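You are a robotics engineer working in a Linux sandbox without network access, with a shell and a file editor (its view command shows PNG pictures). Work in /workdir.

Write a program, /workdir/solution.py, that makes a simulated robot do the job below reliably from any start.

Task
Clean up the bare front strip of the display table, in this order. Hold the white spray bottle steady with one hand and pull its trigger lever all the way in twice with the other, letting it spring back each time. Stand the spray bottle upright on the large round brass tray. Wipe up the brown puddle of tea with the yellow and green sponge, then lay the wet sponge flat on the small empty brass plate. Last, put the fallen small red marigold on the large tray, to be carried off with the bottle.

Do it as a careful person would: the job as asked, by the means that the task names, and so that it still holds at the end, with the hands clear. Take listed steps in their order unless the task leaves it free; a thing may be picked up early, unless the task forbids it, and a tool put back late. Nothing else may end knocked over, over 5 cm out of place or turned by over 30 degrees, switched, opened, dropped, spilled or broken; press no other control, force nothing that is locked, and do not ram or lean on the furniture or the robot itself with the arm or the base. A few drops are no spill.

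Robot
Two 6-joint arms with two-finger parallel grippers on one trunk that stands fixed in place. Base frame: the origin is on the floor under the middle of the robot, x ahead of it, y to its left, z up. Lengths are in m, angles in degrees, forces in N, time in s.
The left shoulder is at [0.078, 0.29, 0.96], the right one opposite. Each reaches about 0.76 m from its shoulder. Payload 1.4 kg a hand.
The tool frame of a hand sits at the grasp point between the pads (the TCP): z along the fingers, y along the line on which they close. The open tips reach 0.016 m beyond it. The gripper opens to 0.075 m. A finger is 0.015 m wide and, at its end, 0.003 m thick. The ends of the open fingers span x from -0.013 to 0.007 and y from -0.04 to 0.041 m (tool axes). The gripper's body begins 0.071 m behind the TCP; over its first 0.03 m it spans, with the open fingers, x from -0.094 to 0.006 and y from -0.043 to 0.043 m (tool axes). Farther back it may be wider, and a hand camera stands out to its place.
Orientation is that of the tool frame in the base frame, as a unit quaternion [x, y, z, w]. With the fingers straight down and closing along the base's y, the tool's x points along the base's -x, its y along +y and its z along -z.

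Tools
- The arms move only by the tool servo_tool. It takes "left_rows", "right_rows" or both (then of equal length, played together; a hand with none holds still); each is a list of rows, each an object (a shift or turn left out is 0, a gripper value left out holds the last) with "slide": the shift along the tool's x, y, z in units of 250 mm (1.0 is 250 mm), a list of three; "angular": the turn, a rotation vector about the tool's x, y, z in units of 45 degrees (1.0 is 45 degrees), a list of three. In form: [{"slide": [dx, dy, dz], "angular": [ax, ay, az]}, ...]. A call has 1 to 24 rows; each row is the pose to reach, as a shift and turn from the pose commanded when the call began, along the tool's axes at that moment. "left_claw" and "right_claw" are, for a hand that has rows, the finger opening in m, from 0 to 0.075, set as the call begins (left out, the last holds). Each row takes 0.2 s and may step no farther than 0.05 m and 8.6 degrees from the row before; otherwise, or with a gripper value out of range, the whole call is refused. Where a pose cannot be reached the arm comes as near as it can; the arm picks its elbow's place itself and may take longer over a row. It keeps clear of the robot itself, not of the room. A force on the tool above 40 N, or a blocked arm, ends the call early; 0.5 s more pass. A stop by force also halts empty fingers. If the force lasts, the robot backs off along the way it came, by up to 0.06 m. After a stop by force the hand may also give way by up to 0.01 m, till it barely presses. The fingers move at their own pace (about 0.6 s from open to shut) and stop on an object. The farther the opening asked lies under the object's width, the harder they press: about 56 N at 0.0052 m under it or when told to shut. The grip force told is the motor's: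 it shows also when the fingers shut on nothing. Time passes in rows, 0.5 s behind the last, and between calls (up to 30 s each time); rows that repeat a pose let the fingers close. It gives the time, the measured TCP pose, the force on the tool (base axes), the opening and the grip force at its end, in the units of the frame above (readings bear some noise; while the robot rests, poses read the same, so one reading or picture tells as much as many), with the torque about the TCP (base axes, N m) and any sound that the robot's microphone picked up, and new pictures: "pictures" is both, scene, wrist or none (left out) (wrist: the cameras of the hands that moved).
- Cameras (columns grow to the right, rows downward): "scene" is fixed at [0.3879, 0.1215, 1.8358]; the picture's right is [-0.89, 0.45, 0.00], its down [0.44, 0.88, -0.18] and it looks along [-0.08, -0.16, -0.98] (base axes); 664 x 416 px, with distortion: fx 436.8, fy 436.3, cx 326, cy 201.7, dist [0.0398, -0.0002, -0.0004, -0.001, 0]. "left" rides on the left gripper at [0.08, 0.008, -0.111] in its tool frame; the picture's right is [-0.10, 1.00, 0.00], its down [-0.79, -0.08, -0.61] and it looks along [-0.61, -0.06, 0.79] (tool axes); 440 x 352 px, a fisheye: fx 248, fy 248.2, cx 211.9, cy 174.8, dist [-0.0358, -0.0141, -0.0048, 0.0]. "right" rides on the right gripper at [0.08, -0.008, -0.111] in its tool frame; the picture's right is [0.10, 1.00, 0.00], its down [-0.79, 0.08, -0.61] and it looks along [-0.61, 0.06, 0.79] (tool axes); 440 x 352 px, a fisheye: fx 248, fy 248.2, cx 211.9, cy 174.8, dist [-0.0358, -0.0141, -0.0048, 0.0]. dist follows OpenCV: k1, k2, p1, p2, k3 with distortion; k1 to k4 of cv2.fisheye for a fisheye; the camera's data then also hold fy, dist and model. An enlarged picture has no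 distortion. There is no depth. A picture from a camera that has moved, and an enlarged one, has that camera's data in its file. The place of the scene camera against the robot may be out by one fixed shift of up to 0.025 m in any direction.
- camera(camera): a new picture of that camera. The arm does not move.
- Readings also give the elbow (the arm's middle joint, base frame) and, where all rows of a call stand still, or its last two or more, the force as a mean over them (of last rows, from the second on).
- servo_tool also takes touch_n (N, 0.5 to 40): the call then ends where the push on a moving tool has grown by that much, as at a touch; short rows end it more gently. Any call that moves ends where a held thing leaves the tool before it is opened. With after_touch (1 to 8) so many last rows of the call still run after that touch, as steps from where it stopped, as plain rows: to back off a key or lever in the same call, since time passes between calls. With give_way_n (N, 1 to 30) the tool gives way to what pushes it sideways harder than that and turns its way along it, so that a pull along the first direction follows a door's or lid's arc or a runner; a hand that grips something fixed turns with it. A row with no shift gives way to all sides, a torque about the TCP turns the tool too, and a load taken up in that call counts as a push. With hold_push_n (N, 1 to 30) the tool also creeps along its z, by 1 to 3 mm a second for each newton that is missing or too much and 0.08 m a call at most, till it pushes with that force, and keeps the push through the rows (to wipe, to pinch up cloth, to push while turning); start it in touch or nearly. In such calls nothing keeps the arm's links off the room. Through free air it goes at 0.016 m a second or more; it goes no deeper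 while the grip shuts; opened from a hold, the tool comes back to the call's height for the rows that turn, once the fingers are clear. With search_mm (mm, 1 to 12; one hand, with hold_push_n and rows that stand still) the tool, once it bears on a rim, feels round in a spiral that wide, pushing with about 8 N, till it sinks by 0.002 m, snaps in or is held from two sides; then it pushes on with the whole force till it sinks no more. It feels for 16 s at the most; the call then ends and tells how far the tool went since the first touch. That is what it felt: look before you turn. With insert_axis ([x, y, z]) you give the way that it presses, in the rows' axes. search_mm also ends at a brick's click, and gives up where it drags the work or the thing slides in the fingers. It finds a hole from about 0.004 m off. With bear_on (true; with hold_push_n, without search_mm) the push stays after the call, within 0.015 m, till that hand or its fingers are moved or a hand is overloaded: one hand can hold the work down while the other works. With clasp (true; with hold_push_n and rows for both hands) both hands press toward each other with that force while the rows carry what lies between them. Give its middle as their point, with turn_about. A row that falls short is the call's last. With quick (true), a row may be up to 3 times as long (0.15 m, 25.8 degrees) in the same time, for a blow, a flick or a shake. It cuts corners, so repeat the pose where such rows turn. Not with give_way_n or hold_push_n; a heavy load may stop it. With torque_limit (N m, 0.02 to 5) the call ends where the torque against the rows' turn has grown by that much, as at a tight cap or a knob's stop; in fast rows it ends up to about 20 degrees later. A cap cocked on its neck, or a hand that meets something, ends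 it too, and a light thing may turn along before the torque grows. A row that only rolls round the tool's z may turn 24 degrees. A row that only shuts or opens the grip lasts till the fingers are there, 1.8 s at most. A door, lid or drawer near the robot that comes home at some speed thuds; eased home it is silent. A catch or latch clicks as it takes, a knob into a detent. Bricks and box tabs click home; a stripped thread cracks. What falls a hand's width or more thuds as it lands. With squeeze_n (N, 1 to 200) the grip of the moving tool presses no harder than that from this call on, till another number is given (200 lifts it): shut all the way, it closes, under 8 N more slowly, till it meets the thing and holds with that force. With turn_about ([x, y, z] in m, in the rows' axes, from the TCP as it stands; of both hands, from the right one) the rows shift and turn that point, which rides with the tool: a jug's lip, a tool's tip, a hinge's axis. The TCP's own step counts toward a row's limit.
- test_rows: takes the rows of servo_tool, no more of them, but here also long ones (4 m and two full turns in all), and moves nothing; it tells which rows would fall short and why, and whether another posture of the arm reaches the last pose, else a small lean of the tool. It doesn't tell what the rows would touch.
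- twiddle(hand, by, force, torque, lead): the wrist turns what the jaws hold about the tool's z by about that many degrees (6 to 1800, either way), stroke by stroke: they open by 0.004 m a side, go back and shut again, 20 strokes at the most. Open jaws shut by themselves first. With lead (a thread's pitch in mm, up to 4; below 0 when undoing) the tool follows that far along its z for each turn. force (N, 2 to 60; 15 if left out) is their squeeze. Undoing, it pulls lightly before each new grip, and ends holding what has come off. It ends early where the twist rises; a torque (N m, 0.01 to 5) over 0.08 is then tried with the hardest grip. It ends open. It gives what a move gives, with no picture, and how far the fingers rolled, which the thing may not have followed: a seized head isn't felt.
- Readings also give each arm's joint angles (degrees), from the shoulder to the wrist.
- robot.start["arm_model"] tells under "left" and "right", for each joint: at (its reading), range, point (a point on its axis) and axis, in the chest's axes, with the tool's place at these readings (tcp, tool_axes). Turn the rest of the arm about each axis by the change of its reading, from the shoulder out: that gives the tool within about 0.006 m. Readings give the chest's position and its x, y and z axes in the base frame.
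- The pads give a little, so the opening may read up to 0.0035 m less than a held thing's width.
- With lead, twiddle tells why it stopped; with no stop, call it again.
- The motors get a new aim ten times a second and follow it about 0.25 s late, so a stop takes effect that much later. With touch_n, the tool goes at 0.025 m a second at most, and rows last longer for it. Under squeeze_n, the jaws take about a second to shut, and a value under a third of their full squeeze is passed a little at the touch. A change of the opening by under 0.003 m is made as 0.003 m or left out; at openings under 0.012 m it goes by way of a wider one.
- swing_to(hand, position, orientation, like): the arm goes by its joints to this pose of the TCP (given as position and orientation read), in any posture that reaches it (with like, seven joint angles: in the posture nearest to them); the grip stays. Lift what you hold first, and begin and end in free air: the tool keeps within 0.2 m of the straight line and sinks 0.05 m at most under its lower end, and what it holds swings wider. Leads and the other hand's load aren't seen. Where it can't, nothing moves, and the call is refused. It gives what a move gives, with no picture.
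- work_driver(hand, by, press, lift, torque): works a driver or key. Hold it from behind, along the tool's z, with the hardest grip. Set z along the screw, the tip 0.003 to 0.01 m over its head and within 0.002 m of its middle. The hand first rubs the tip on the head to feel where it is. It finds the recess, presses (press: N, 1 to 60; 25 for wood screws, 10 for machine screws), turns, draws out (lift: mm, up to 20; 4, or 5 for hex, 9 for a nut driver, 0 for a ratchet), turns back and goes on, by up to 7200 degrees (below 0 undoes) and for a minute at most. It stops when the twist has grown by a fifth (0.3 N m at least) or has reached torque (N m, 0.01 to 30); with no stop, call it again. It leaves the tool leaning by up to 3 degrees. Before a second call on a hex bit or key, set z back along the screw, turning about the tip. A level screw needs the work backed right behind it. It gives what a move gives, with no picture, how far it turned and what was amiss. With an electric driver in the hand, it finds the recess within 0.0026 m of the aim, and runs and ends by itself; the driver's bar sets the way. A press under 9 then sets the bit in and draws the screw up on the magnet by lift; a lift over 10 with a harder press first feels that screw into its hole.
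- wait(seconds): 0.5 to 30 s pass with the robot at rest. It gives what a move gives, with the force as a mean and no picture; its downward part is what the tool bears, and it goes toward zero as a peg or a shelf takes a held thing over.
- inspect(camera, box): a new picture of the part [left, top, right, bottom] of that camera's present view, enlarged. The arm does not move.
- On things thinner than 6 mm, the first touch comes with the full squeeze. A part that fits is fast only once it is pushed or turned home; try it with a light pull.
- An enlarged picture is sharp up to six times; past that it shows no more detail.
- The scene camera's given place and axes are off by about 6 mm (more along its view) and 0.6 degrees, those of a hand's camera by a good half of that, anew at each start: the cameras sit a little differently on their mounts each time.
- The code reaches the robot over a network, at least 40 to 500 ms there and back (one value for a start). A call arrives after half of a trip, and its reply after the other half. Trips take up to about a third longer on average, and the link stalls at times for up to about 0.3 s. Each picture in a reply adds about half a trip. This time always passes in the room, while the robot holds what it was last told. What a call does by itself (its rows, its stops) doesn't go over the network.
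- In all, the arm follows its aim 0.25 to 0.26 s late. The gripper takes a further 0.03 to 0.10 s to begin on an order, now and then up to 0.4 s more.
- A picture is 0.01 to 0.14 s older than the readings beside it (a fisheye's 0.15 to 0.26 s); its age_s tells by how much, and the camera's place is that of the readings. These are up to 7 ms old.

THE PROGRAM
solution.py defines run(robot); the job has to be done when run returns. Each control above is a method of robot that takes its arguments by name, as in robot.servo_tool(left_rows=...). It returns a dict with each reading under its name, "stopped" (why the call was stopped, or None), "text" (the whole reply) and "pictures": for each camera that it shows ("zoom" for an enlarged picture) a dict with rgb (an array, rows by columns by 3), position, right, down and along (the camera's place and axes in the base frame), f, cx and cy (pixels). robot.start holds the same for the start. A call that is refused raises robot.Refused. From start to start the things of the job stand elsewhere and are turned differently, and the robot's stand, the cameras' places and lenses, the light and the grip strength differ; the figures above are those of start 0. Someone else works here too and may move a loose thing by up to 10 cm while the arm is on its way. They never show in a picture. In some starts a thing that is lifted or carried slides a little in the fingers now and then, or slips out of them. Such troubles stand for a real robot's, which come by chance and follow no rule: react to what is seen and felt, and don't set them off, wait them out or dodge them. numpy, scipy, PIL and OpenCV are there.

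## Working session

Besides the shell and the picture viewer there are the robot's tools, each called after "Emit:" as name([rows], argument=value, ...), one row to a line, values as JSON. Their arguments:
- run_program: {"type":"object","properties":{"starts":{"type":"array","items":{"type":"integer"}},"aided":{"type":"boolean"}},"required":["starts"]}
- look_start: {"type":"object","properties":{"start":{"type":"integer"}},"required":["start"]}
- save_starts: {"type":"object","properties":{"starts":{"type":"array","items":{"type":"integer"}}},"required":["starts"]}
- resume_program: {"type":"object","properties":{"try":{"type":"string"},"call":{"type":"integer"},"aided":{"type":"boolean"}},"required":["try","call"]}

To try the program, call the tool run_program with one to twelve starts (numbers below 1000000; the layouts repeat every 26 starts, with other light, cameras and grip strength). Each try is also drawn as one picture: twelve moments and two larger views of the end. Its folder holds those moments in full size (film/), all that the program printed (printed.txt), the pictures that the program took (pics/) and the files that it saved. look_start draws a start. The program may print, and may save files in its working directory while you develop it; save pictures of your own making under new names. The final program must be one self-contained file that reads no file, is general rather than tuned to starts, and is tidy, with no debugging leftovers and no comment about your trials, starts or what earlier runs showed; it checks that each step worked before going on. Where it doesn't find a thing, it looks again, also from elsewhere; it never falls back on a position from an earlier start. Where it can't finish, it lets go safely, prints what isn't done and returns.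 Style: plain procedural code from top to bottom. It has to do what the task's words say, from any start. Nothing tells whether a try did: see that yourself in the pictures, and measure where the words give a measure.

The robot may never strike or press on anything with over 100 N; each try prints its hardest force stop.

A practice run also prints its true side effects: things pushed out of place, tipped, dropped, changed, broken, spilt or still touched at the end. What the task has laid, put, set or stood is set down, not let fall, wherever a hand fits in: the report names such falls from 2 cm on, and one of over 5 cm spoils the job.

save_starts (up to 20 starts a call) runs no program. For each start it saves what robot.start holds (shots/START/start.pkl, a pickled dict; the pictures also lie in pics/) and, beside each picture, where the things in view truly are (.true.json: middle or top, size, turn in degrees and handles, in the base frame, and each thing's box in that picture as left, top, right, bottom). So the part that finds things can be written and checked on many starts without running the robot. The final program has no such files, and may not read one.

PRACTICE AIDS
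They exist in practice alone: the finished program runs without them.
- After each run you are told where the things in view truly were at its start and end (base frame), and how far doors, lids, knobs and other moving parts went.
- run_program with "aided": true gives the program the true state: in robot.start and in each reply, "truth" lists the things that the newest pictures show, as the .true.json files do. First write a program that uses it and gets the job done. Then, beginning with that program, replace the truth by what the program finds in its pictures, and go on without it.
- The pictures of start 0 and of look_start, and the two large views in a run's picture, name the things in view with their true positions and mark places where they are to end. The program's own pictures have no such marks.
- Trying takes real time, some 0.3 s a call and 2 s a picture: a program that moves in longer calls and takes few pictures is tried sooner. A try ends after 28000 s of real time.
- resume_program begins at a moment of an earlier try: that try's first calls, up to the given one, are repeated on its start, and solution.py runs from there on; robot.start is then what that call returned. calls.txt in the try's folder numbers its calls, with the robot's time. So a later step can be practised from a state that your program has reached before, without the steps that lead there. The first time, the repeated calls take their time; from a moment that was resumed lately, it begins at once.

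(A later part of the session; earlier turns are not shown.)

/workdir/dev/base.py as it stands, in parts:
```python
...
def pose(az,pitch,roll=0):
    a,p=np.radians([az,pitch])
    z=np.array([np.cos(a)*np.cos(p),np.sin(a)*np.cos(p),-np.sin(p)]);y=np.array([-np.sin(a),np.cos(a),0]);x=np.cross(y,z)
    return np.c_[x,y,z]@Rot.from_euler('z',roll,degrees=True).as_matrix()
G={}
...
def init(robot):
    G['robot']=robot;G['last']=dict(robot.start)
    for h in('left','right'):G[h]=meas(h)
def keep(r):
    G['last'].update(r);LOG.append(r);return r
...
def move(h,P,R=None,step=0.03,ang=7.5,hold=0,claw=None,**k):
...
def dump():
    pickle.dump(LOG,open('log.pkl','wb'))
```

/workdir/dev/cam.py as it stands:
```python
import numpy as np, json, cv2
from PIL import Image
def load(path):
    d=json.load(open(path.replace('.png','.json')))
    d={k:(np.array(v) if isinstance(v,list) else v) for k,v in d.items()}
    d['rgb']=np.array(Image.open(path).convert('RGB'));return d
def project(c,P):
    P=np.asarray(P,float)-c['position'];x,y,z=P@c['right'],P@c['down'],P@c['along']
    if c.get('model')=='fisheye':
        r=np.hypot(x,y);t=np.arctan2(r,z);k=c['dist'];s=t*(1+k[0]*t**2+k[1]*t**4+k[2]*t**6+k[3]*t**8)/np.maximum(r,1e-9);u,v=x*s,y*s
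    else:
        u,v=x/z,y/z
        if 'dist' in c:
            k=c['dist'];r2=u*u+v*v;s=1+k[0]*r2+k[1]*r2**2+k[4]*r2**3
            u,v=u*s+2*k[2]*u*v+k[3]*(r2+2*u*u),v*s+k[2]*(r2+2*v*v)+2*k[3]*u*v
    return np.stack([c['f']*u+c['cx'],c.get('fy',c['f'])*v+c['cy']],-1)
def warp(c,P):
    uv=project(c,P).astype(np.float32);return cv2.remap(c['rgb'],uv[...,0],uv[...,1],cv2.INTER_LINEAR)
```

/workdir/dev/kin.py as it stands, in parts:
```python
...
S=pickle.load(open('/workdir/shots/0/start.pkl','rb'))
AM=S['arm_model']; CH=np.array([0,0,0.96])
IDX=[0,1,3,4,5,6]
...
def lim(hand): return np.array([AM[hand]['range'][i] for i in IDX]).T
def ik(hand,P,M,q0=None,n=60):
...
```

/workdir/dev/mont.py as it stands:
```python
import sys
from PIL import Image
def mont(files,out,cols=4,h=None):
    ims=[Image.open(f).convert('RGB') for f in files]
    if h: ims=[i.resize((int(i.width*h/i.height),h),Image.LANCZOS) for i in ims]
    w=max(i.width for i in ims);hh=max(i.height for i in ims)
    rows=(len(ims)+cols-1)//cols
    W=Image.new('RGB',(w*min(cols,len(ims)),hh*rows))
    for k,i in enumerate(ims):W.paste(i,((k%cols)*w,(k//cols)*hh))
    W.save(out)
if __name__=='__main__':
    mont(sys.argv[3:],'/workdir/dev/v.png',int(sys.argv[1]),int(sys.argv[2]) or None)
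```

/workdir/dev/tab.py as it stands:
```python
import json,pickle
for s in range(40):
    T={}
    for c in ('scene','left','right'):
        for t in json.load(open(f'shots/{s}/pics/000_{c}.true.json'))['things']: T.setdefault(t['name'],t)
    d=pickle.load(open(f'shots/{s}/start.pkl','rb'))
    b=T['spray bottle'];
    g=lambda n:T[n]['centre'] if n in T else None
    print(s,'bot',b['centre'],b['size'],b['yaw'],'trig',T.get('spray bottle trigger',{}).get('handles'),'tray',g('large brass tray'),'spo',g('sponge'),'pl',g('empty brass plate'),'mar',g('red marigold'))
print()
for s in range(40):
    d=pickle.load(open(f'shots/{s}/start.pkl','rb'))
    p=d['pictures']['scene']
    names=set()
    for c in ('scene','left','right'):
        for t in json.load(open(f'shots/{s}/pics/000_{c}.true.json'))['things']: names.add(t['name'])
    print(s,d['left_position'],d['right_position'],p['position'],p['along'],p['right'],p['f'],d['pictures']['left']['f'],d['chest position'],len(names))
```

View /workdir/dev/v.png

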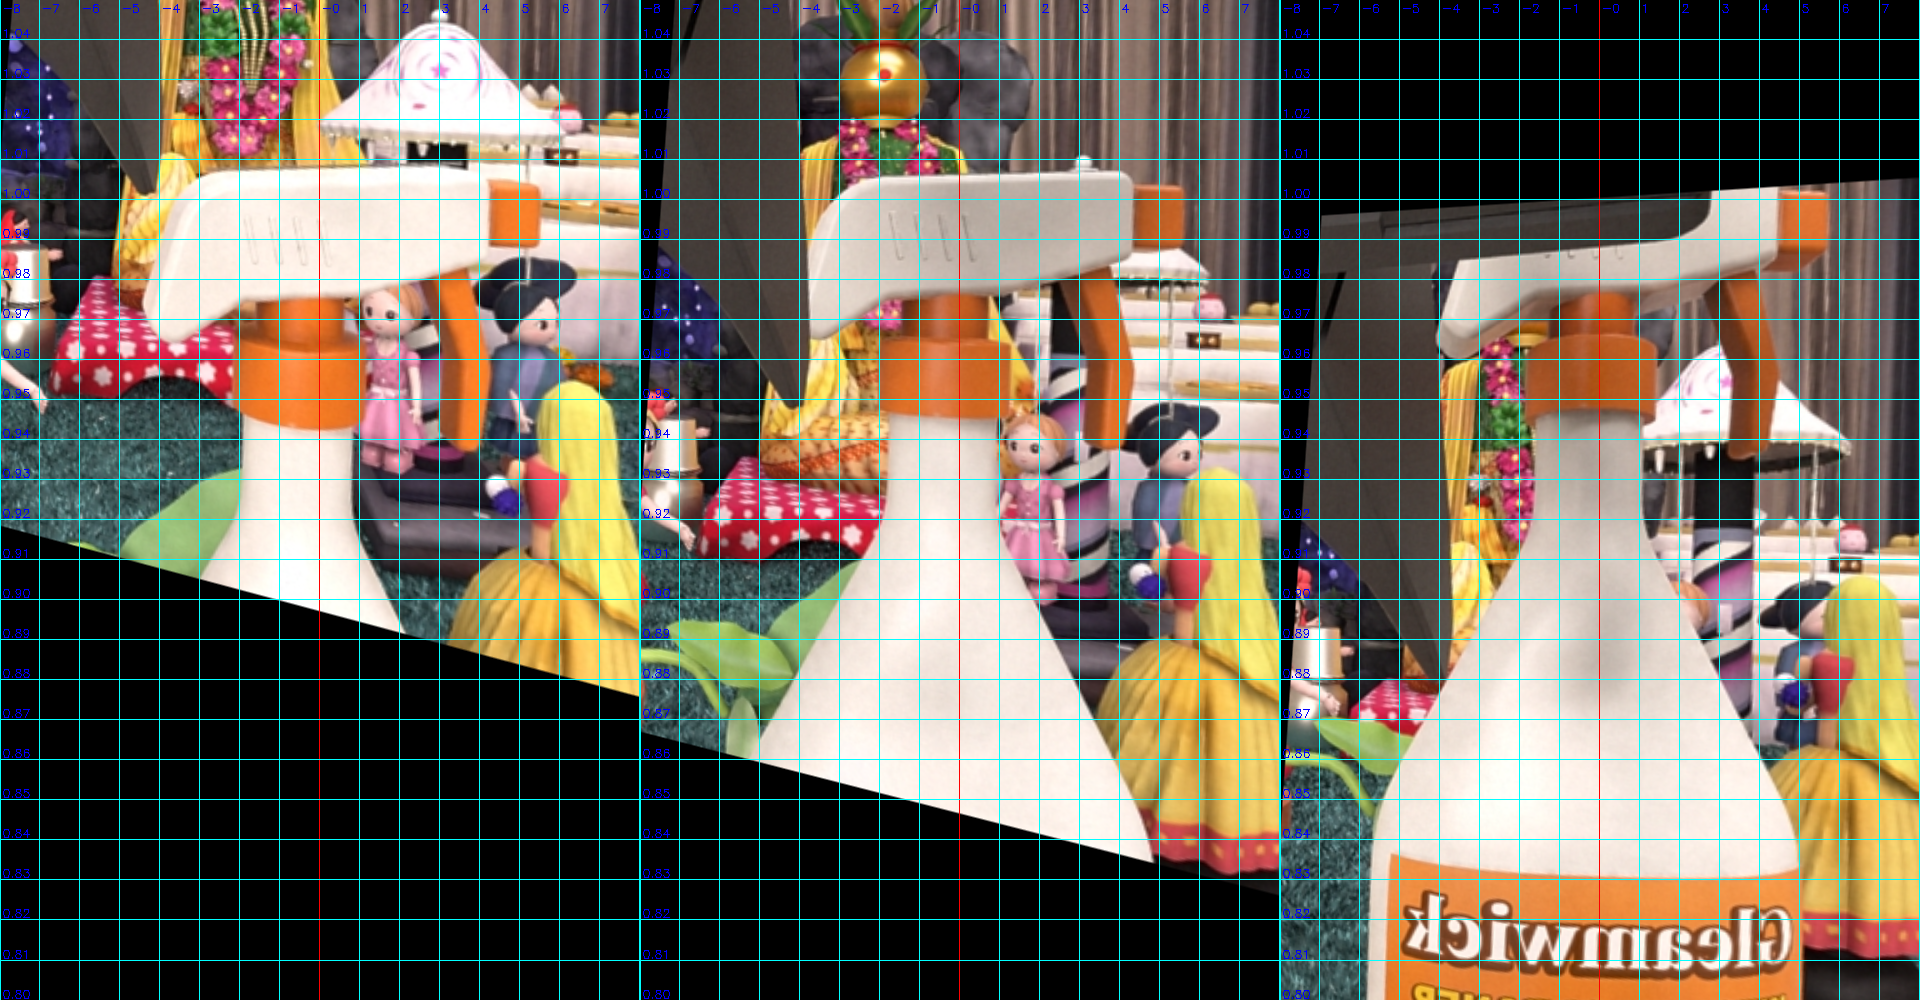

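```bash
cd /workdir; cat > dev/e2.py <<'E'
def proj(c,P):
    P=np.asarray(P,float)-c['position'];return np.array([c['f']*(P@c['right'])/(P@c['along'])+c['cx'],c['f']*(P@c['down'])/(P@c['along'])+c['cy']])
def zoom(P,half):
    c=G['robot'].start['pictures']['scene'];u,v=proj(c,P)
    b=[max(0,int(u-half*1.6)),max(0,int(v-half)),min(664,int(u+half*1.6)),min(416,int(v+half))]
    return keep(G['robot'].inspect(camera='scene',box=b))
def run(robot):
    init(robot)
    move('left',[0.3,0.4,1.05],pose(0,60))
    move('right',[0.4,-0.35,1.15],pose(20,20))
    move('right',[0.5,0.0,1.15],pose(35,0,0))
    zoom([0.44,-0.04,1.15],75)
    move('right',[0.5,0.0,1.15],pose(35,0,90))
    zoom([0.44,-0.04,1.15],75)
    move('right',[0.5,0.0,1.15],pose(35,0,-90),claw=0.0)
    zoom([0.44,-0.04,1.15],75)
    move('right',[0.5,0.0,1.15],pose(35,0,0),claw=0.045,pictures='wrist')
    zoom([0.44,-0.04,1.15],75)
    move('left',[0.35,0.16,1.17],pose(-55,38),pictures='wrist')
    keep(robot.inspect(camera='left',box=[100,40,340,260]))
    dump()
E
cat dev/base.py dev/e2.py > solution.py
```

```text
(no output)
```

Emit:
run_program(starts=[14], aided=true)

```text
start 14: the program ran to its end; ended at 27 s after 12 calls; force stops 0; side effects: sponge was laid on the spill, not wiped over it; picture: runs/005_start14/film.png
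truly, at the start (base frame, m): spray bottle middle [0.527, -0.079, 0.885], turned 78.0 degrees; spray bottle trigger middle [0.52, -0.114, 0.975], turned to -0.0 degrees (shut 0.0, open 20.0); large brass tray middle [0.433, 0.204, 0.76], turned 90.0 degrees; sponge middle [0.405, -0.093, 0.766]; empty brass plate middle [0.441, -0.314, 0.758], turned 148.0 degrees; red marigold middle [0.485, 0.038, 0.762], turned -52.0 degrees
truly, at the end (base frame, m): spray bottle middle [0.527, -0.079, 0.885], turned 78.0 degrees; spray bottle trigger middle [0.52, -0.114, 0.975], turned to -0.0 degrees (shut 0.0, open 20.0); large brass tray middle [0.433, 0.204, 0.76], turned 90.0 degrees; sponge middle [0.405, -0.093, 0.766]; empty brass plate middle [0.441, -0.314, 0.758], turned 148.0 degrees; red marigold middle [0.485, 0.038, 0.762], turned -52.0 degrees; yellow sari doll middle [0.657, 0.001, 0.841], turned 90.0 degrees; canopy tassel middle [0.848, -0.006, 1.008], turned to 0.0 degrees (shut -60.0, open 60.0); canopy tassel middle [0.866, -0.033, 1.005], turned to 0.0 degrees (shut -60.0, open 60.0); umbrella ride canopy middle [0.912, 0.019, 1.041], turned to -0.0 degrees (shut 0.0, open 360.0); small potted plant middle [0.638, -0.214, 0.825], turned -90.0 degrees; rose-frocked doll rider middle [0.856, -0.022, 0.868], turned to -0.0 degrees (shut -70.0, open 70.0); blue-frocked doll rider middle [0.856, 0.059, 0.868], turned to -0.0 degrees (shut -70.0, open 70.0)
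truly, parts that move: spray bottle trigger turns from 0 (shut) to 20 (open) degrees: -0 at the start, -0 to -0 on the way, -0 at the end; swing switch turns from 0 (shut) to 24 (open) degrees: -0 at the start, -0 to -0 on the way, -0 at the end; umbrella switch turns from 0 (shut) to 24 (open) degrees: -0 at the start, -0 to -0 on the way, -0 at the end; carousel switch turns from 0 (shut) to 24 (open) degrees: -0 at the start, -0 to -0 on the way, -0 at the end; umbrella ride canopy turns from 0 (shut) to 360 (open) degrees: -0 at the start, -0 to -0 on the way, -0 at the end; rose-frocked doll rider turns from -70 (shut) to 70 (open) degrees: -0 at the start, -0 to -0 on the way, -0 at the end; blue-frocked doll rider turns from -70 (shut) to 70 (open) degrees: -0 at the start, -0 to -0 on the way, -0 at the end; canopy tassel turns from -60 (shut) to 60 (open) degrees: 0 at the start, 0 to 0 on the way, 0 at the end
left t 2.9 cmd [0.3  0.4  1.05] err [-0.0033 -0.0011 -0.0014] [-0.   0.6  0.1] F [-2.8, -3.4, -4.1] gap 0.075 0.0 q [-27.0, -17.4, 0.0, 105.2, 65.5, 77.1, -23.9] None
right t 5.7 cmd [ 0.4  -0.35  1.15] err [ 0.0007 -0.0022 -0.0005] [-0.2  0.3 -0.5] F [1.0, -1.8, 2.1] gap 0.075 0.0 q [-25.4, -21.1, 0.0, 107.2, 31.7, 48.5, -19.3] None
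right t 9.2 cmd [0.5  0.   1.15] err [-0.0032 -0.0031 -0.0026] [-0.4  0.3 -0. ] F [-4.5, -3.9, -2.4] gap 0.075 0.1 q [33.8, 3.9, 0.0, 106.7, -20.1, 88.9, -0.1] None
right t 12.8 cmd [0.5  0.   1.15] err [-0.0019  0.0015  0.0056] [-0.2 -0.6  0.1] F [0.4, -0.1, 2.5] gap 0.075 0.1 q [27.4, 7.0, 0.0, 112.4, -29.8, 82.3, 89.5] None
right t 18.9 cmd [0.5  0.   1.15] err [-0.0004 -0.0015  0.0059] [0.7 0.  0.1] F [-0.2, 0.0, 1.4] gap 0.0 43.3 q [40.7, 6.5, 0.0, 112.8, -29.7, 95.6, -89.6] None
right t 22.6 cmd [0.5  0.   1.15] err [ 0.0003  0.0017 -0.0098] [-0.9  0.5 -0. ] F [0.5, -0.6, -2.3] gap 0.0447 0.0 q [34.3, 5.3, 0.0, 106.4, -20.8, 89.4, -0.5] None
left t 26.1 cmd [0.35 0.16 1.17] err [-0.0021  0.0032 -0.0026] [0.3 0.5 0.6] F [-3.7, 1.9, -5.8] gap 0.075 0.2 q [13.0, -9.9, 0.0, 80.1, 66.7, 58.8, -28.6] None
```

```bash
cd /workdir; ls runs/005_start14/pics/*.png; python3 dev/mont.py 3 0 $(ls runs/005_start14/pics/*.png | grep -v 000_ | grep -v _right)
```

```text
runs/005_start14/pics/000_left.png
runs/005_start14/pics/000_right.png
runs/005_start14/pics/000_scene.png
runs/005_start14/pics/005_zoom.png
runs/005_start14/pics/008_zoom.png
runs/005_start14/pics/011_zoom.png
runs/005_start14/pics/012_right.png
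runs/005_start14/pics/013_zoom.png
runs/005_start14/pics/014_left.png
runs/005_start14/pics/016_zoom.png
```

View /workdir/dev/v.png

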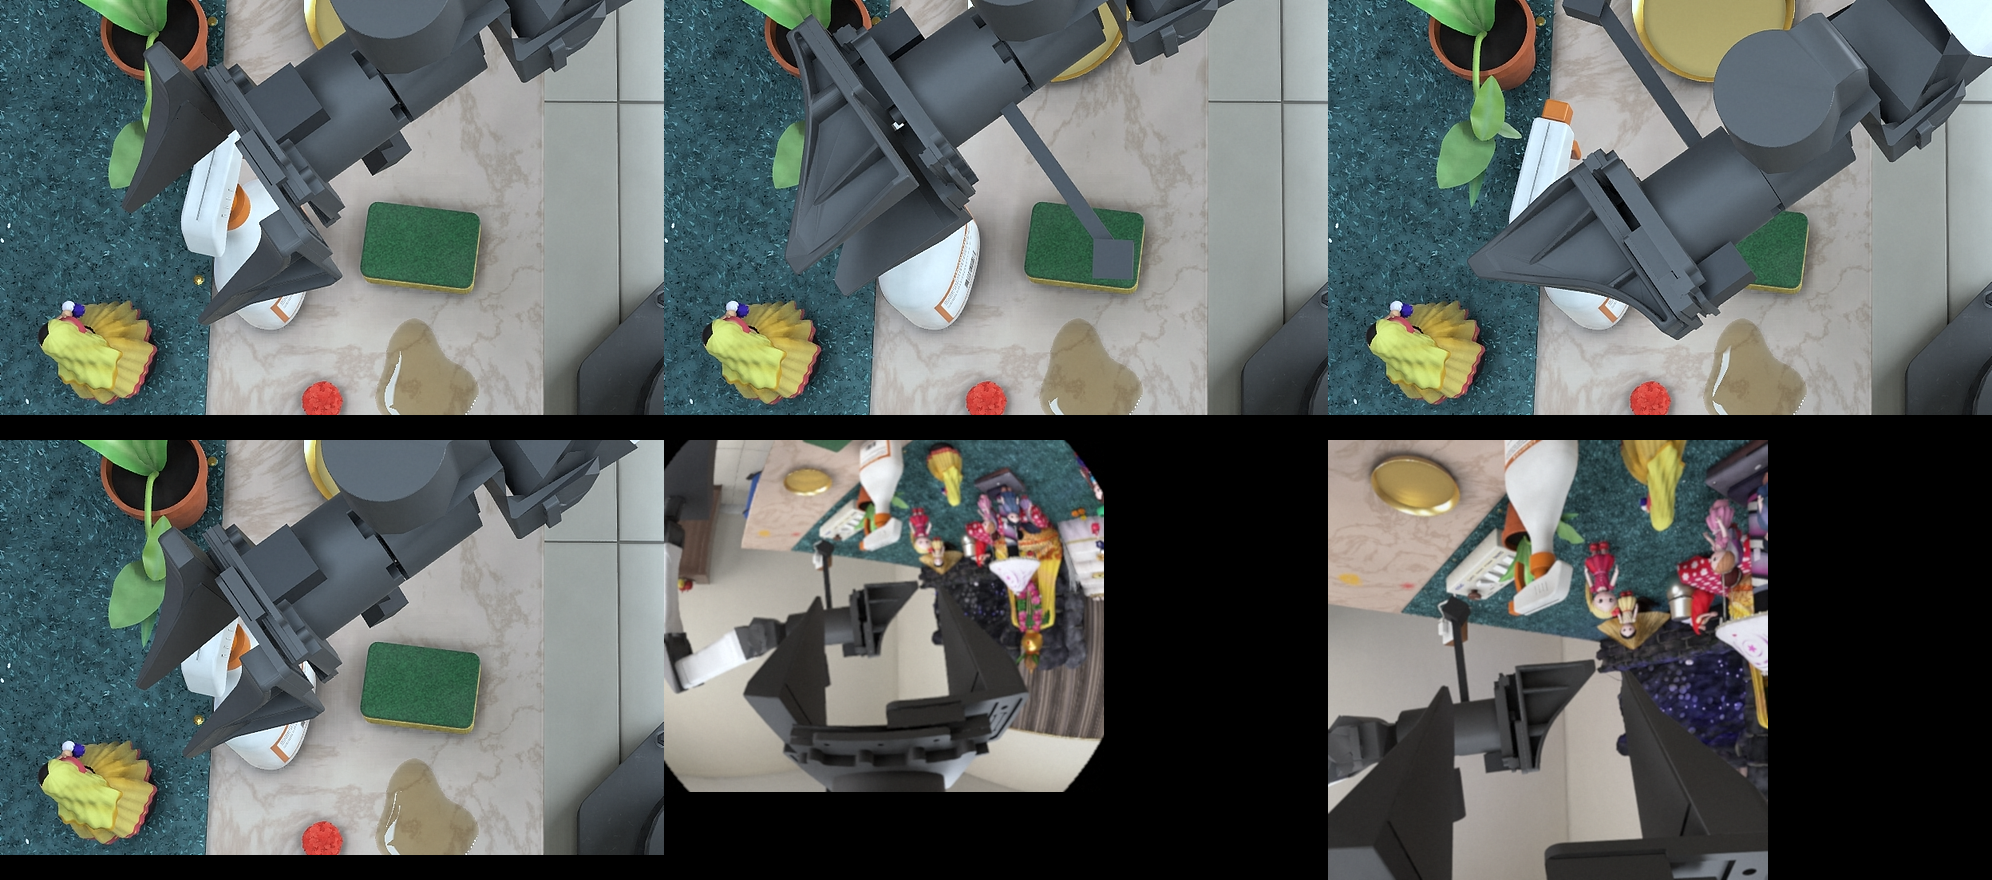

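```bash
cd /workdir; python3 - <<'E'
import sys,pickle;sys.path.insert(0,'dev')
from cam import *
from scipy.spatial.transform import Rotation as Rot
L=pickle.load(open('runs/005_start14/log.pkl','rb'))
Z=[i for i,r in enumerate(L) if 'zoom' in r.get('pictures',{})]
outs=[]
for zi,ax,off in ((Z[2],0,0),(Z[0],1,0)):
    c=L[zi]['pictures']['zoom'];r=L[zi-1]
    p=np.array(r['right_position']);M=Rot.from_quat(r['right_orientation']).as_matrix()
    s=0.00033
    U,V=np.meshgrid(np.arange(-0.2,0.05,s),np.arange(-0.13,0.13,s))
    P=p+U[...,None]*M[:,2]+V[...,None]*M[:,ax]
    im=(255*(warp(c,P)/255.)**0.6).astype(np.uint8).copy()
    for x in np.arange(-0.2,0.05,0.01):
        cv2.line(im,(int((x+0.2)/s),0),(int((x+0.2)/s),im.shape[0]),(0,255,255) if abs(x)>1e-4 else (255,0,0),1);cv2.putText(im,f'{x*100:.0f}',(int((x+0.2)/s)+2,12),0,0.35,(0,0,255),1)
    for z in np.arange(-0.13,0.13,0.01):
        cv2.line(im,(0,int((z+.13)/s)),(im.shape[1],int((z+.13)/s)),(0,255,255) if abs(z)>1e-4 else (255,0,0),1);cv2.putText(im,f'{z*100:.0f}',(2,int((z+.13)/s)-2),0,0.4,(0,0,255),1)
    outs.append(im)
Image.fromarray(np.hstack(outs)).save('dev/v.png')
E
```

```text
(no output)
```

View /workdir/dev/v.png

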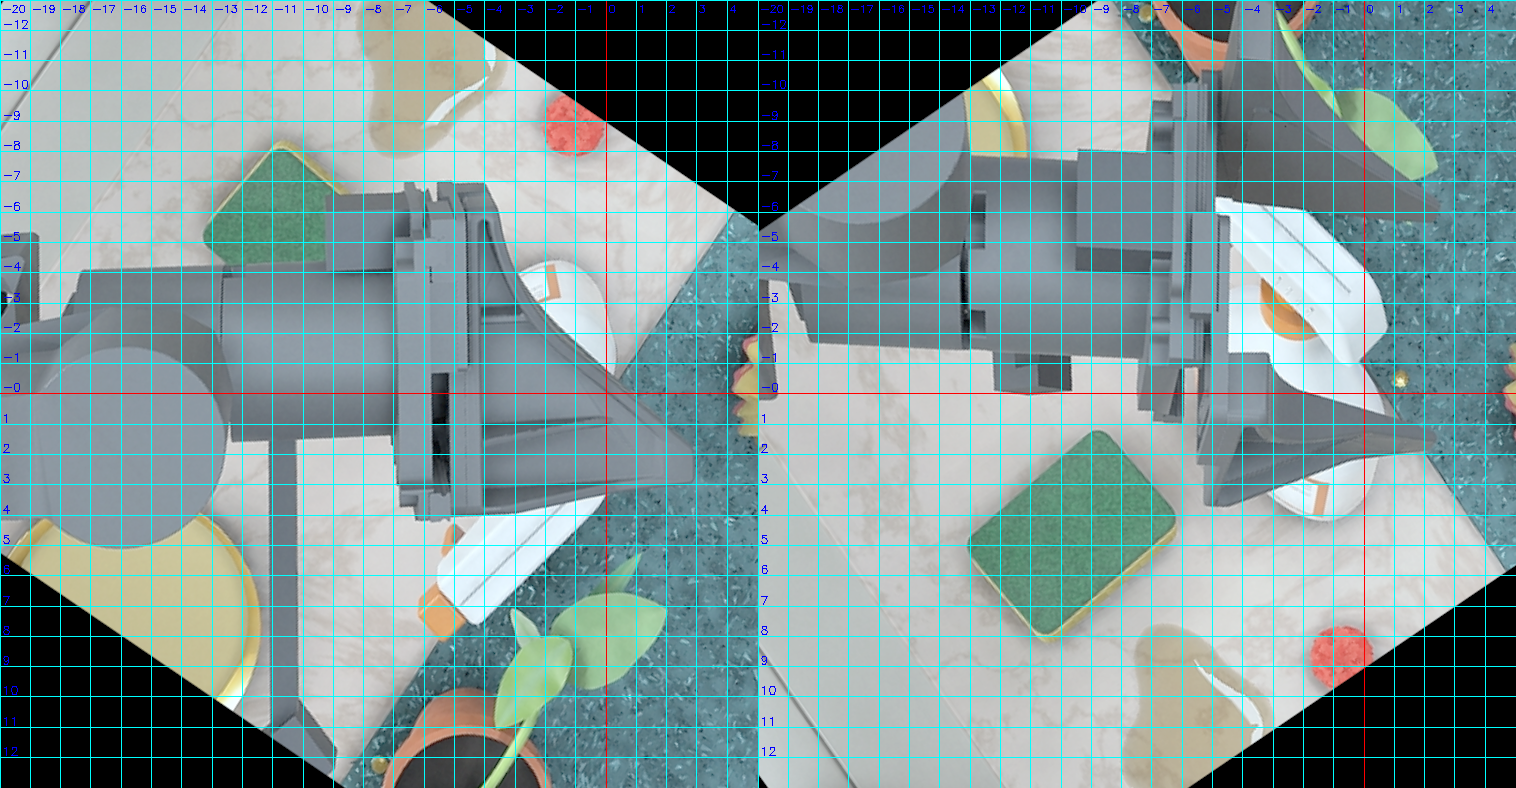

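```bash
cd /workdir
cat > dev/reach.py <<'E'
import sys,json;sys.path.insert(0,'/workdir/dev')
from kin import *
def ok(h,P,M):
    b=np.array([0.06,0.3 if h=='left' else -0.3]);w=P-0.19*M[:,2]-0.044*M[:,0];a=np.degrees(np.arctan2(w[1]-b[1],w[0]-b[0]))
    q,e,an=ik(h,P,M,[-a if h=='left' else a,30,80,20,90,0],40)
    lo,hi=lim(h)
    return e<0.001 and an<0.5 and (q>lo+5).all() and (q<hi-5).all() and q[2]>30
def rng(h,P,pitch):
    A=[a for a in range(-130,131,10) if ok(h,P,pose(a,pitch))]
    return f'{min(A):4d}..{max(A):4d}' if A else '          '
for xy in [(0.473,-0.026),(0.498,-0.168),(0.53,-0.08),(0.55,-0.138),(0.601,-0.006),(0.625,-0.103),(0.45,-0.05),(0.44,0.3)]:
    print(xy)
    for h in('left','right'):
        print('  ',h[0],'head',*[f'p{p}:'+rng(h,np.r_[xy,1.005],p) for p in(10,20,30,45,60)],'| body',*[f'p{p}:'+rng(h,np.r_[xy,0.85],p) for p in(15,30)],'| pinch',*[f'p{p}:'+rng(h,np.r_[xy,0.95],p) for p in(0,)])
E
python3 dev/reach.py
```

```text
(0.473, -0.026)
   l head p10:-110..  30 p20:-100..  30 p30:-100..  20 p45: -90..  10 p60: -60.. -20 | body p15:-110..  30 p30:-110..  40 | pinch p0:-100..  20
   r head p10: -30.. 100 p20: -30.. 100 p30: -30.. 100 p45: -30.. 100 p60: -10..  80 | body p15: -40.. 110 p30: -40.. 110 | pinch p0: -20..  90
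(0.498, -0.168)
   l head p10:-100..  10 p20: -90..   0 p30: -80.. -20 p45:           p60:           | body p15:-100..  10 p30: -90..   0 | pinch p0:-110..  20
   r head p10: -50..  80 p20: -50..  80 p30: -50..  90 p45: -50..  80 p60: -40..  80 | body p15: -60..  90 p30: -60.. 100 | pinch p0: -40..  70
(0.53, -0.08)
   l head p10:-100..  20 p20: -90..  10 p30: -80..   0 p45: -40.. -30 p60:           | body p15:-100..  20 p30:-100..  20 | pinch p0:-100..  20
   r head p10: -40..  90 p20: -40..  90 p30: -40..  90 p45: -30..  80 p60:   0..  50 | body p15: -50.. 100 p30: -50.. 100 | pinch p0: -30..  80
(0.55, -0.138)
   l head p10: -90..  10 p20: -80..   0 p30: -60.. -20 p45:           p60:           | body p15: -90..  10 p30: -80..   0 | pinch p0:-100..  20
   r head p10: -50..  90 p20: -50..  80 p30: -50..  80 p45: -40..  70 p60: -10..  50 | body p15: -50..  90 p30: -60..  90 | pinch p0: -40..  80
(0.601, -0.006)
   l head p10: -90..  30 p20: -80..  20 p30: -70..  10 p45:           p60:           | body p15: -90..  30 p30: -80..  20 | pinch p0: -90..  30
   r head p10: -30..  90 p20: -20..  80 p30: -10..  70 p45:           p60:           | body p15: -30..  90 p30: -30..  80 | pinch p0: -30..  90
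(0.625, -0.103)
   l head p10: -70..   0 p20: -60.. -20 p30:           p45:           p60:           | body p15: -80..   0 p30: -60.. -10 | pinch p0: -80..  10
   r head p10: -40..  80 p20: -30..  70 p30: -30..  60 p45:  10..  30 p60:           | body p15: -40..  80 p30: -40..  80 | pinch p0: -40..  80
(0.45, -0.05)
   l head p10:-110..  20 p20:-110..  20 p30:-100..  20 p45:-100..  10 p60: -60.. -20 | body p15:-110..  30 p30:-120..  30 | pinch p0:-100..  20
   r head p10: -30.. 100 p20: -40.. 100 p30: -40.. 100 p45: -30.. 100 p60: -30..  90 | body p15: -40.. 110 p30: -50.. 110 | pinch p0: -20..  90
(0.44, 0.3)
   l head p10: -60..  60 p20: -70..  70 p30: -70..  70 p45: -70..  70 p60: -70..  70 | body p15: -70..  70 p30: -80..  80 | pinch p0: -50..  50
   r head p10:  30..  90 p20:  50..  60 p30:           p45:           p60:           | body p15:  20..  90 p30:  50..  70 | pinch p0:  20.. 100
```

```bash
cd /workdir
cat > dev/p1_motion.py <<'E'
import cv2
import numpy as np
from scipy import ndimage
from scipy.optimize import minimize
from scipy.spatial.transform import Rotation

UP = np.array([0.0, 0.0, 1.0])
SIDE = {"left": 1.0, "right": -1.0}
JOINTS = [0, 1, 3, 4, 5, 6]

now = {}


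def heading(azimuth):
    return np.array([np.cos(np.radians(azimuth)), np.sin(np.radians(azimuth)), 0.0])


def azimuth_of(vector):
    return np.degrees(np.arctan2(vector[1], vector[0]))


def wrap(angle, period=360.0):
    return (angle + period / 2) % period - period / 2


def turn(degrees):
    """Rotation matrix of a rotation vector given in degrees."""
    return cv2.Rodrigues(np.radians(np.asarray(degrees, float)))[0]


def turn_of(matrix):
    return Rotation.from_matrix(matrix).as_rotvec(degrees=True)


def attitude(azimuth, pitch):
    """Tool axes with the fingers pointing to `azimuth`, `pitch` below level, closing sideways."""
    along = heading(azimuth) * np.cos(np.radians(pitch)) - UP * np.sin(np.radians(pitch))
    across = heading(azimuth + 90)
    return np.column_stack([np.cross(across, along), across, along])


def tool(hand):
    return np.array(now[hand + "_position"]), Rotation.from_quat(now[hand + "_orientation"]).as_matrix()


def joints(hand):
    return np.array(now[hand + "_joint angles"])[JOINTS]


def gap(hand):
    return now[hand + "_finger_gap"]


def forward(hand, angles):
    """Tool place and axes, and each joint's point and axis, at these joint angles."""
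    model = now["arm_model"][hand]
    axes, shift = np.eye(3), np.array(now["chest position"], float)
    points, hinges = [], []
    for angle, index in zip(angles, JOINTS):
        point, hinge = np.array(model["point"][index]), np.array(model["axis"][index])
        points.append(axes @ point + shift)
        hinges.append(axes @ hinge)
        step = turn(hinge * (angle - model["at"][index]))
        shift = shift + axes @ (point - step @ point)
        axes = axes @ step
    return axes @ model["tcp"] + shift, axes @ np.array(model["tool_axes"]).T, np.array(points), np.array(hinges)


def shoulder(hand):
    return np.array(now["arm_model"][hand]["point"][0]) * [1, 1, 0]


def outward(hand, place):
    return azimuth_of(np.asarray(place) - shoulder(hand))


def inverse(hand, place, axes):
    """Joint angles for a pose, and the degrees left to the nearest joint limit (below 0: out of reach)."""
    low, high = np.array(now["arm_model"][hand]["range"])[JOINTS].T
    angles = np.array([-SIDE[hand] * outward(hand, place - 0.15 * axes[:, 2]), 30, 80, 20, 90, 0.0])
    for _ in range(40):
        at, at_axes, points, hinges = forward(hand, angles)
        error = np.r_[place - at, 0.2 * np.radians(turn_of(axes @ at_axes.T))]
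        if np.linalg.norm(error) < 3e-4:
            straight_elbow = (angles[2] - 25) / 2
            return angles, min((angles - low).min(), (high - angles).min(), straight_elbow)
        jacobian = np.vstack([np.cross(hinges, at - points).T, 0.2 * hinges.T])
        step = np.degrees(jacobian.T @ np.linalg.solve(jacobian @ jacobian.T + 1e-4 * np.eye(6), error))
        angles = np.clip(angles + step * min(1, 25 / np.abs(step).max()), low, high)
    return angles, -5 - 500 * np.linalg.norm(error)


def leeway(hand, place, axes):
    return inverse(hand, place, axes)[1]


def play(robot, hand, start, poses, claw=None, **options):
    """Run through poses, taken relative to `start`. True unless the robot stopped on the way."""
    for first in range(0, len(poses), 24):
        batch = poses[first:first + 24]
        options[hand + "_rows"] = [{"slide": (start[1].T @ (place - start[0]) / 0.25).tolist(),
                                    "angular": (turn_of(start[1].T @ axes) / 45).tolist()} for place, axes in batch]
        if claw is not None:
            options[hand + "_claw"] = float(np.clip(claw, 0.0, 0.075))
        now.update(robot.servo_tool(**options))
        if now["stopped"]:
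            return False
        start = batch[-1]
    return True


def line(start, place, axes, step=0.02, angle=6.0):
    shift, twist = place - start[0], turn_of(start[1].T @ axes)
    count = int(max(1, np.ceil(np.linalg.norm(shift) / step), np.ceil(np.linalg.norm(twist) / angle)))
    return [(start[0] + shift * part, start[1] @ turn(twist * part)) for part in np.arange(1, count + 1) / count]


def move(robot, hand, place, axes=None, step=0.02, angle=6.0, **options):
    """Straight move from the measured pose, so that a steady sag is carried along."""
    start = tool(hand)
    return play(robot, hand, start, line(start, place, start[1] if axes is None else axes, step, angle), **options)


def settle(robot, hand, place, axes, within=0.002, tries=4, step=0.015, **options):
    """Move, then correct what joint friction has left over."""
    for _ in range(tries):
        if not move(robot, hand, place, axes, step, **options):
            return False
        if np.linalg.norm(tool(hand)[0] - place) < within:
            break
    return True


def grip(robot, hand, opening, rows=4, **options):
    return play(robot, hand, tool(hand), [tool(hand)] * rows, claw=opening, **options)


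def sweep(robot, hand, waypoints, **options):
    """Move through joint-space waypoints."""
    angles = joints(hand)
    start = forward(hand, angles)[:2]
    poses = [start]
    for target in waypoints:
        fine = [forward(hand, angles + (target - angles) * part)[:2] for part in np.linspace(0, 1, 121)]
        for before, pose in zip(fine, fine[1:]):
            if np.linalg.norm(pose[0] - poses[-1][0]) > 0.04 or np.linalg.norm(turn_of(poses[-1][1].T @ pose[1])) > 8:
                poses.append(before)
        poses.append(fine[-1])
        angles = target
    return play(robot, hand, start, poses[1:], **options)


def folded(hand, azimuth):
    """Joint angles with the hand drawn in and high, clear of all that stands on the table."""
    return inverse(hand, shoulder(hand) + 0.21 * heading(azimuth) + 1.07 * UP, attitude(azimuth, 60))[0]


def fold_to(robot, hand, azimuth, beyond=(), **options):
    facing = -SIDE[hand] * joints(hand)[0]
    return sweep(robot, hand, [folded(hand, facing), folded(hand, azimuth), *beyond], **options)


def park(robot, hand):
    return fold_to(robot, hand, 65 * SIDE[hand])


def reach(robot, hand, place, axes, rise, **options):
    """Draw the arm in, swing it round and come down to the pose from `rise` above it."""
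    angles = inverse(hand, place, axes)[0]
    above = inverse(hand, place + rise * UP, axes)[0]
    return fold_to(robot, hand, -SIDE[hand] * angles[0], [above, angles], **options)
E
cat > dev/collect.py <<'E'
import pickle
def project(c,P):
    P=np.asarray(P,float)-c['position'];x,y,z=P@c['right'],P@c['down'],P@c['along']
    if c.get('model')=='fisheye':
        r=np.hypot(x,y);t=np.arctan2(r,z);k=c['dist'];s=t*(1+k[0]*t**2+k[1]*t**4+k[2]*t**6+k[3]*t**8)/np.maximum(r,1e-9);u,v=x*s,y*s
    else:
        u,v=x/z,y/z
    return np.stack([c['f']*u+c['cx'],c.get('fy',c['f'])*v+c['cy']],-1)
DATA=[]
def rec(tag,r):
    DATA.append(dict(tag=tag,pictures=r['pictures'],truth=r.get('truth'),now={k:v for k,v in now.items() if k not in('pictures','truth','text','arm_model')}))
def shot(robot,cam,tag,P=None,half=0.07):
    r=robot.camera(camera=cam);rec(tag,r)
    if P is not None:
        c=r['pictures'][cam];u,v=project(c,P);h=half*c['f']/np.linalg.norm(P-c['position']);H,W=c['rgb'].shape[:2]
        rec(tag+'_z',robot.inspect(camera=cam,box=[int(max(0,u-h)),int(max(0,v-h)),int(min(W,u+h)),int(min(H,v+h))]))
def rep(h,P,tag):
    print(tag,h,now['time_s'],np.round(tool(h)[0]-P,4),joints(h),now['stopped'])
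def run(robot):
    now.update(robot.start)
    T={t['name']:t for t in robot.start['truth']}
    for h in SIDE:
        park(robot,h);shot(robot,h,'park_'+h)
    b=np.array(T['spray bottle']['centre']);yaw=T['spray bottle']['yaw']+180;b[2]=1.003
    shot(robot,'scene','scene',b-0.05*UP,0.12)
    for h in SIDE:
        for kind,off,pitch,z in(('head',0,25,1.003),('pinch',90,0,0.952)):
            P=np.r_[b[:2],z]
            az=max((wrap(yaw+off),wrap(yaw+off+180)),key=lambda a:leeway(h,P,attitude(a,pitch)))
            R=attitude(az,pitch)
            if leeway(h,P,R)<2:continue
            S=P-0.11*heading(az)
            reach(robot,h,S,R,0.08);rep(h,S,kind)
            shot(robot,h,f'{kind}_far_{h}',np.r_[b[:2],0.98],0.08)
            S=P-(0.085 if abs(wrap(az-yaw))>150 else 0.06 if kind=='head' else 0.045)*heading(az)
            settle(robot,h,S,R);rep(h,S,kind)
            shot(robot,h,f'{kind}_near_{h}',np.r_[b[:2],0.98],0.07)
            move(robot,h,P-0.12*heading(az)+0.07*UP,R)
            park(robot,h)
    p=np.array(T['empty brass plate']['centre'])
    R=attitude(outward('right',p),65);S=p+0.05*UP
    reach(robot,'right',S,R,0.1);rep('right',S,'plate');shot(robot,'right','plate');move(robot,'right',S+0.1*UP);park(robot,'right')
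    pickle.dump(DATA,open('data.pkl','wb'))
E
cat dev/p1_motion.py dev/collect.py > solution.py
```

```text
(no output)
```

Emit:
run_program(starts=[1,6], aided=true)

```text
start 1: the program ran to its end; ended at 75 s after 44 calls; force stops 0; side effects: sponge was laid on the spill, not wiped over it; picture: runs/006_start1/film.png
truly, at the start (base frame, m): spray bottle middle [0.516, -0.032, 0.885], turned 122.0 degrees; spray bottle trigger middle [0.536, -0.063, 0.975], turned to -0.0 degrees (shut 0.0, open 20.0); large brass tray middle [0.445, 0.386, 0.76], turned -81.0 degrees; sponge middle [0.38, -0.042, 0.766]; empty brass plate middle [0.477, -0.212, 0.758], turned 128.0 degrees; red marigold middle [0.513, 0.09, 0.762], turned -176.0 degrees; clay dancer figurine middle [0.641, 0.387, 0.823], turned 2.0 degrees; carousel switch middle [0.674, -0.429, 0.802], turned to -0.0 degrees (shut 0.0, open 24.0); umbrella switch middle [0.674, -0.382, 0.802], turned to -0.0 degrees (shut 0.0, open 24.0); lights switch middle [0.675, -0.476, 0.802], turned to 24.0 degrees (shut 0.0, open 24.0); swing switch middle [0.674, -0.335, 0.802], turned to -0.0 degrees (shut 0.0, open 24.0); yellow sari doll middle [0.666, 0.051, 0.841], turned 90.0 degrees
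truly, at the end (base frame, m): spray bottle middle [0.516, -0.032, 0.885], turned 122.0 degrees; spray bottle trigger middle [0.536, -0.063, 0.975], turned to -0.0 degrees (shut 0.0, open 20.0); large brass tray middle [0.445, 0.386, 0.76], turned -81.0 degrees; sponge middle [0.38, -0.042, 0.766]; empty brass plate middle [0.477, -0.212, 0.758], turned 128.0 degrees; red marigold middle [0.513, 0.09, 0.762], turned -176.0 degrees
truly, parts that move: spray bottle trigger turns from 0 (shut) to 20 (open) degrees: -0 at the start, -0 to -0 on the way, -0 at the end; carousel switch turns from 0 (shut) to 24 (open) degrees: -0 at the start, -0 to -0 on the way, -0 at the end; umbrella switch turns from 0 (shut) to 24 (open) degrees: -0 at the start, -0 to -0 on the way, -0 at the end; lights switch turns from 0 (shut) to 24 (open) degrees: 24 at the start, 24 to 24 on the way, 24 at the end; swing switch turns from 0 (shut) to 24 (open) degrees: -0 at the start, -0 to -0 on the way, -0 at the end; rose-frocked doll rider turns from -70 (shut) to 70 (open) degrees: -0 at the start, -0 to -0 on the way, -0 at the end; blue-frocked doll rider turns from -70 (shut) to 70 (open) degrees: -0 at the start, -0 to -0 on the way, -0 at the end; umbrella ride canopy turns from 0 (shut) to 360 (open) degrees: -0 at the start, -0 to -0 on the way, -0 at the end
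head left 12.4 [0.0036 0.0015 0.0042] [ 2.090e+01  5.600e+00  1.141e+02 -1.000e-01  5.740e+01 -1.720e+01] None
head left 15.2 [ 0.0001 -0.0001  0.0005] [ 25.6  14.1 105.1  -0.4  61.  -15. ] None
pinch left 30.4 [ 0.0179 -0.0128  0.0044] [ 63.8  67.6  31.6  76.7 177.3  96.9] None
pinch left 35.6 [-0.001  -0.0022 -0.0025] [ 58.1  58.   52.8  47.8 177.6  69. ] None
pinch right 51.3 [0.0006 0.0004 0.0049] [ 29.    8.6 156.9 -76.   87.5   0.2] None
pinch right 56.3 [ 0.0003  0.0005 -0.0023] [ 2.950e+01  1.990e+01  1.415e+02 -7.100e+01  8.770e+01 -1.000e-01] None
plate right 68.6 [0.0084 0.003  0.0109] [ 12.   30.6 105.1  18.1  90.    0.5] None

start 6: the program ran to its end; ended at 75 s after 42 calls; force stops 0; side effects: sponge was laid on the spill, not wiped over it; picture: runs/006_start6/film.png
truly, at the start (base frame, m): spray bottle middle [0.473, -0.026, 0.885], turned 29.0 degrees; spray bottle trigger middle [0.441, -0.044, 0.975], turned to -0.0 degrees (shut 0.0, open 20.0); large brass tray middle [0.415, 0.302, 0.76], turned -3.0 degrees; sponge middle [0.355, -0.05, 0.766]; empty brass plate middle [0.416, -0.277, 0.758], turned 169.0 degrees; red marigold middle [0.466, 0.141, 0.762], turned -131.0 degrees; carousel switch middle [0.624, -0.429, 0.802], turned to -0.0 degrees (shut 0.0, open 24.0); umbrella switch middle [0.624, -0.382, 0.802], turned to -0.0 degrees (shut 0.0, open 24.0); lights switch middle [0.625, -0.476, 0.802], turned to 24.0 degrees (shut 0.0, open 24.0); swing switch middle [0.624, -0.335, 0.802], turned to -0.0 degrees (shut 0.0, open 24.0); speed dial middle [0.625, -0.543, 0.813], turned to 60.0 degrees (shut 0.0, open 120.0); yellow sari doll middle [0.642, 0.018, 0.841], turned 90.0 degrees; small potted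 plant middle [0.623, -0.197, 0.825], turned -90.0 degrees; clay dancer figurine middle [0.591, 0.387, 0.823], turned 2.0 degrees
truly, at the end (base frame, m): spray bottle middle [0.473, -0.026, 0.885], turned 29.0 degrees; spray bottle trigger middle [0.441, -0.044, 0.975], turned to -0.0 degrees (shut 0.0, open 20.0); large brass tray middle [0.415, 0.302, 0.76], turned -3.0 degrees; sponge middle [0.355, -0.05, 0.766]; empty brass plate middle [0.416, -0.277, 0.758], turned 169.0 degrees; red marigold middle [0.466, 0.141, 0.762], turned -131.0 degrees
truly, parts that move: spray bottle trigger turns from 0 (shut) to 20 (open) degrees: -0 at the start, -0 to -0 on the way, -0 at the end; carousel switch turns from 0 (shut) to 24 (open) degrees: -0 at the start, -0 to -0 on the way, -0 at the end; umbrella switch turns from 0 (shut) to 24 (open) degrees: -0 at the start, -0 to -0 on the way, -0 at the end; lights switch turns from 0 (shut) to 24 (open) degrees: 24 at the start, 24 to 24 on the way, 24 at the end; swing switch turns from 0 (shut) to 24 (open) degrees: -0 at the start, -0 to -0 on the way, -0 at the end; speed dial turns from 0 (shut) to 120 (open) degrees: 60 at the start, 60 to 60 on the way, 60 at the end; canopy tassel turns from -60 (shut) to 60 (open) degrees: 0 at the start, 0 to 0 on the way, 0 at the end; canopy tassel turns from -60 (shut) to 60 (open) degrees: 0 at the start, 0 to 0 on the way, 0 at the end
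head left 16.3 [-0.0089 -0.0309  0.121 ] [ 65.5  45.3  19.2  84.4 144.4  77.7] None
head left 22.1 [-0.0031 -0.0006  0.0132] [ 62.7  50.1  36.8  87.3 153.7  87.3] None
pinch left 38.2 [ 0.0026 -0.0025  0.005 ] [ 17.3  15.3 147.5 -73.5  46.8   0.5] None
pinch left 41.6 [ 0.0003  0.0001 -0.0014] [ 24.3  23.1 135.6 -68.2  53.   -0.3] None
head right 54.7 [0.0023 0.0032 0.0058] [ 38.1 -16.2 134.8  -4.1  98.1   3.9] None
head right 57.4 [0.0009 0.0002 0.0012] [ 37.1 -10.4 131.3  -5.9  97.6   3.7] None
plate right 69.0 [0.0025 0.003  0.01  ] [  4.   17.2 125.7  11.1  89.8   0.7] None
```

```bash
cd /workdir; cat > dev/show.py <<'E'
import sys,pickle,re
from PIL import Image,ImageDraw
def sheet(items,cols,h,out='/workdir/dev/v.png'):
    ims=[]
    for tag,a in items:
        i=Image.fromarray(a);i=i.resize((int(i.width*h/i.height),h),Image.LANCZOS);d=ImageDraw.Draw(i);d.rectangle((0,0,6*len(tag)+4,12),fill=(0,0,0));d.text((2,0),tag,fill=(255,255,0));ims.append(i)
    w=max(i.width for i in ims);rows=(len(ims)+cols-1)//cols
    W=Image.new('RGB',(w*min(cols,len(ims)),h*rows))
    for k,i in enumerate(ims):W.paste(i,((k%cols)*w,(k//cols)*h))
    W.save(out)
if __name__=='__main__':
    items=[]
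    for r in sys.argv[4:]:
        for d in pickle.load(open(r+'/data.pkl','rb')):
            if re.search(sys.argv[3],d['tag']):
                for p in d['pictures'].values():items.append((r.split('start')[-1]+' '+d['tag'],p['rgb']))
    sheet(items,int(sys.argv[1]),int(sys.argv[2]))
E
python3 dev/show.py 5 300 'park|head_(far|near)_(left|right)_z|pinch.*right_z|plate' runs/006_start1 runs/006_start6
```

```text
(no output)
```

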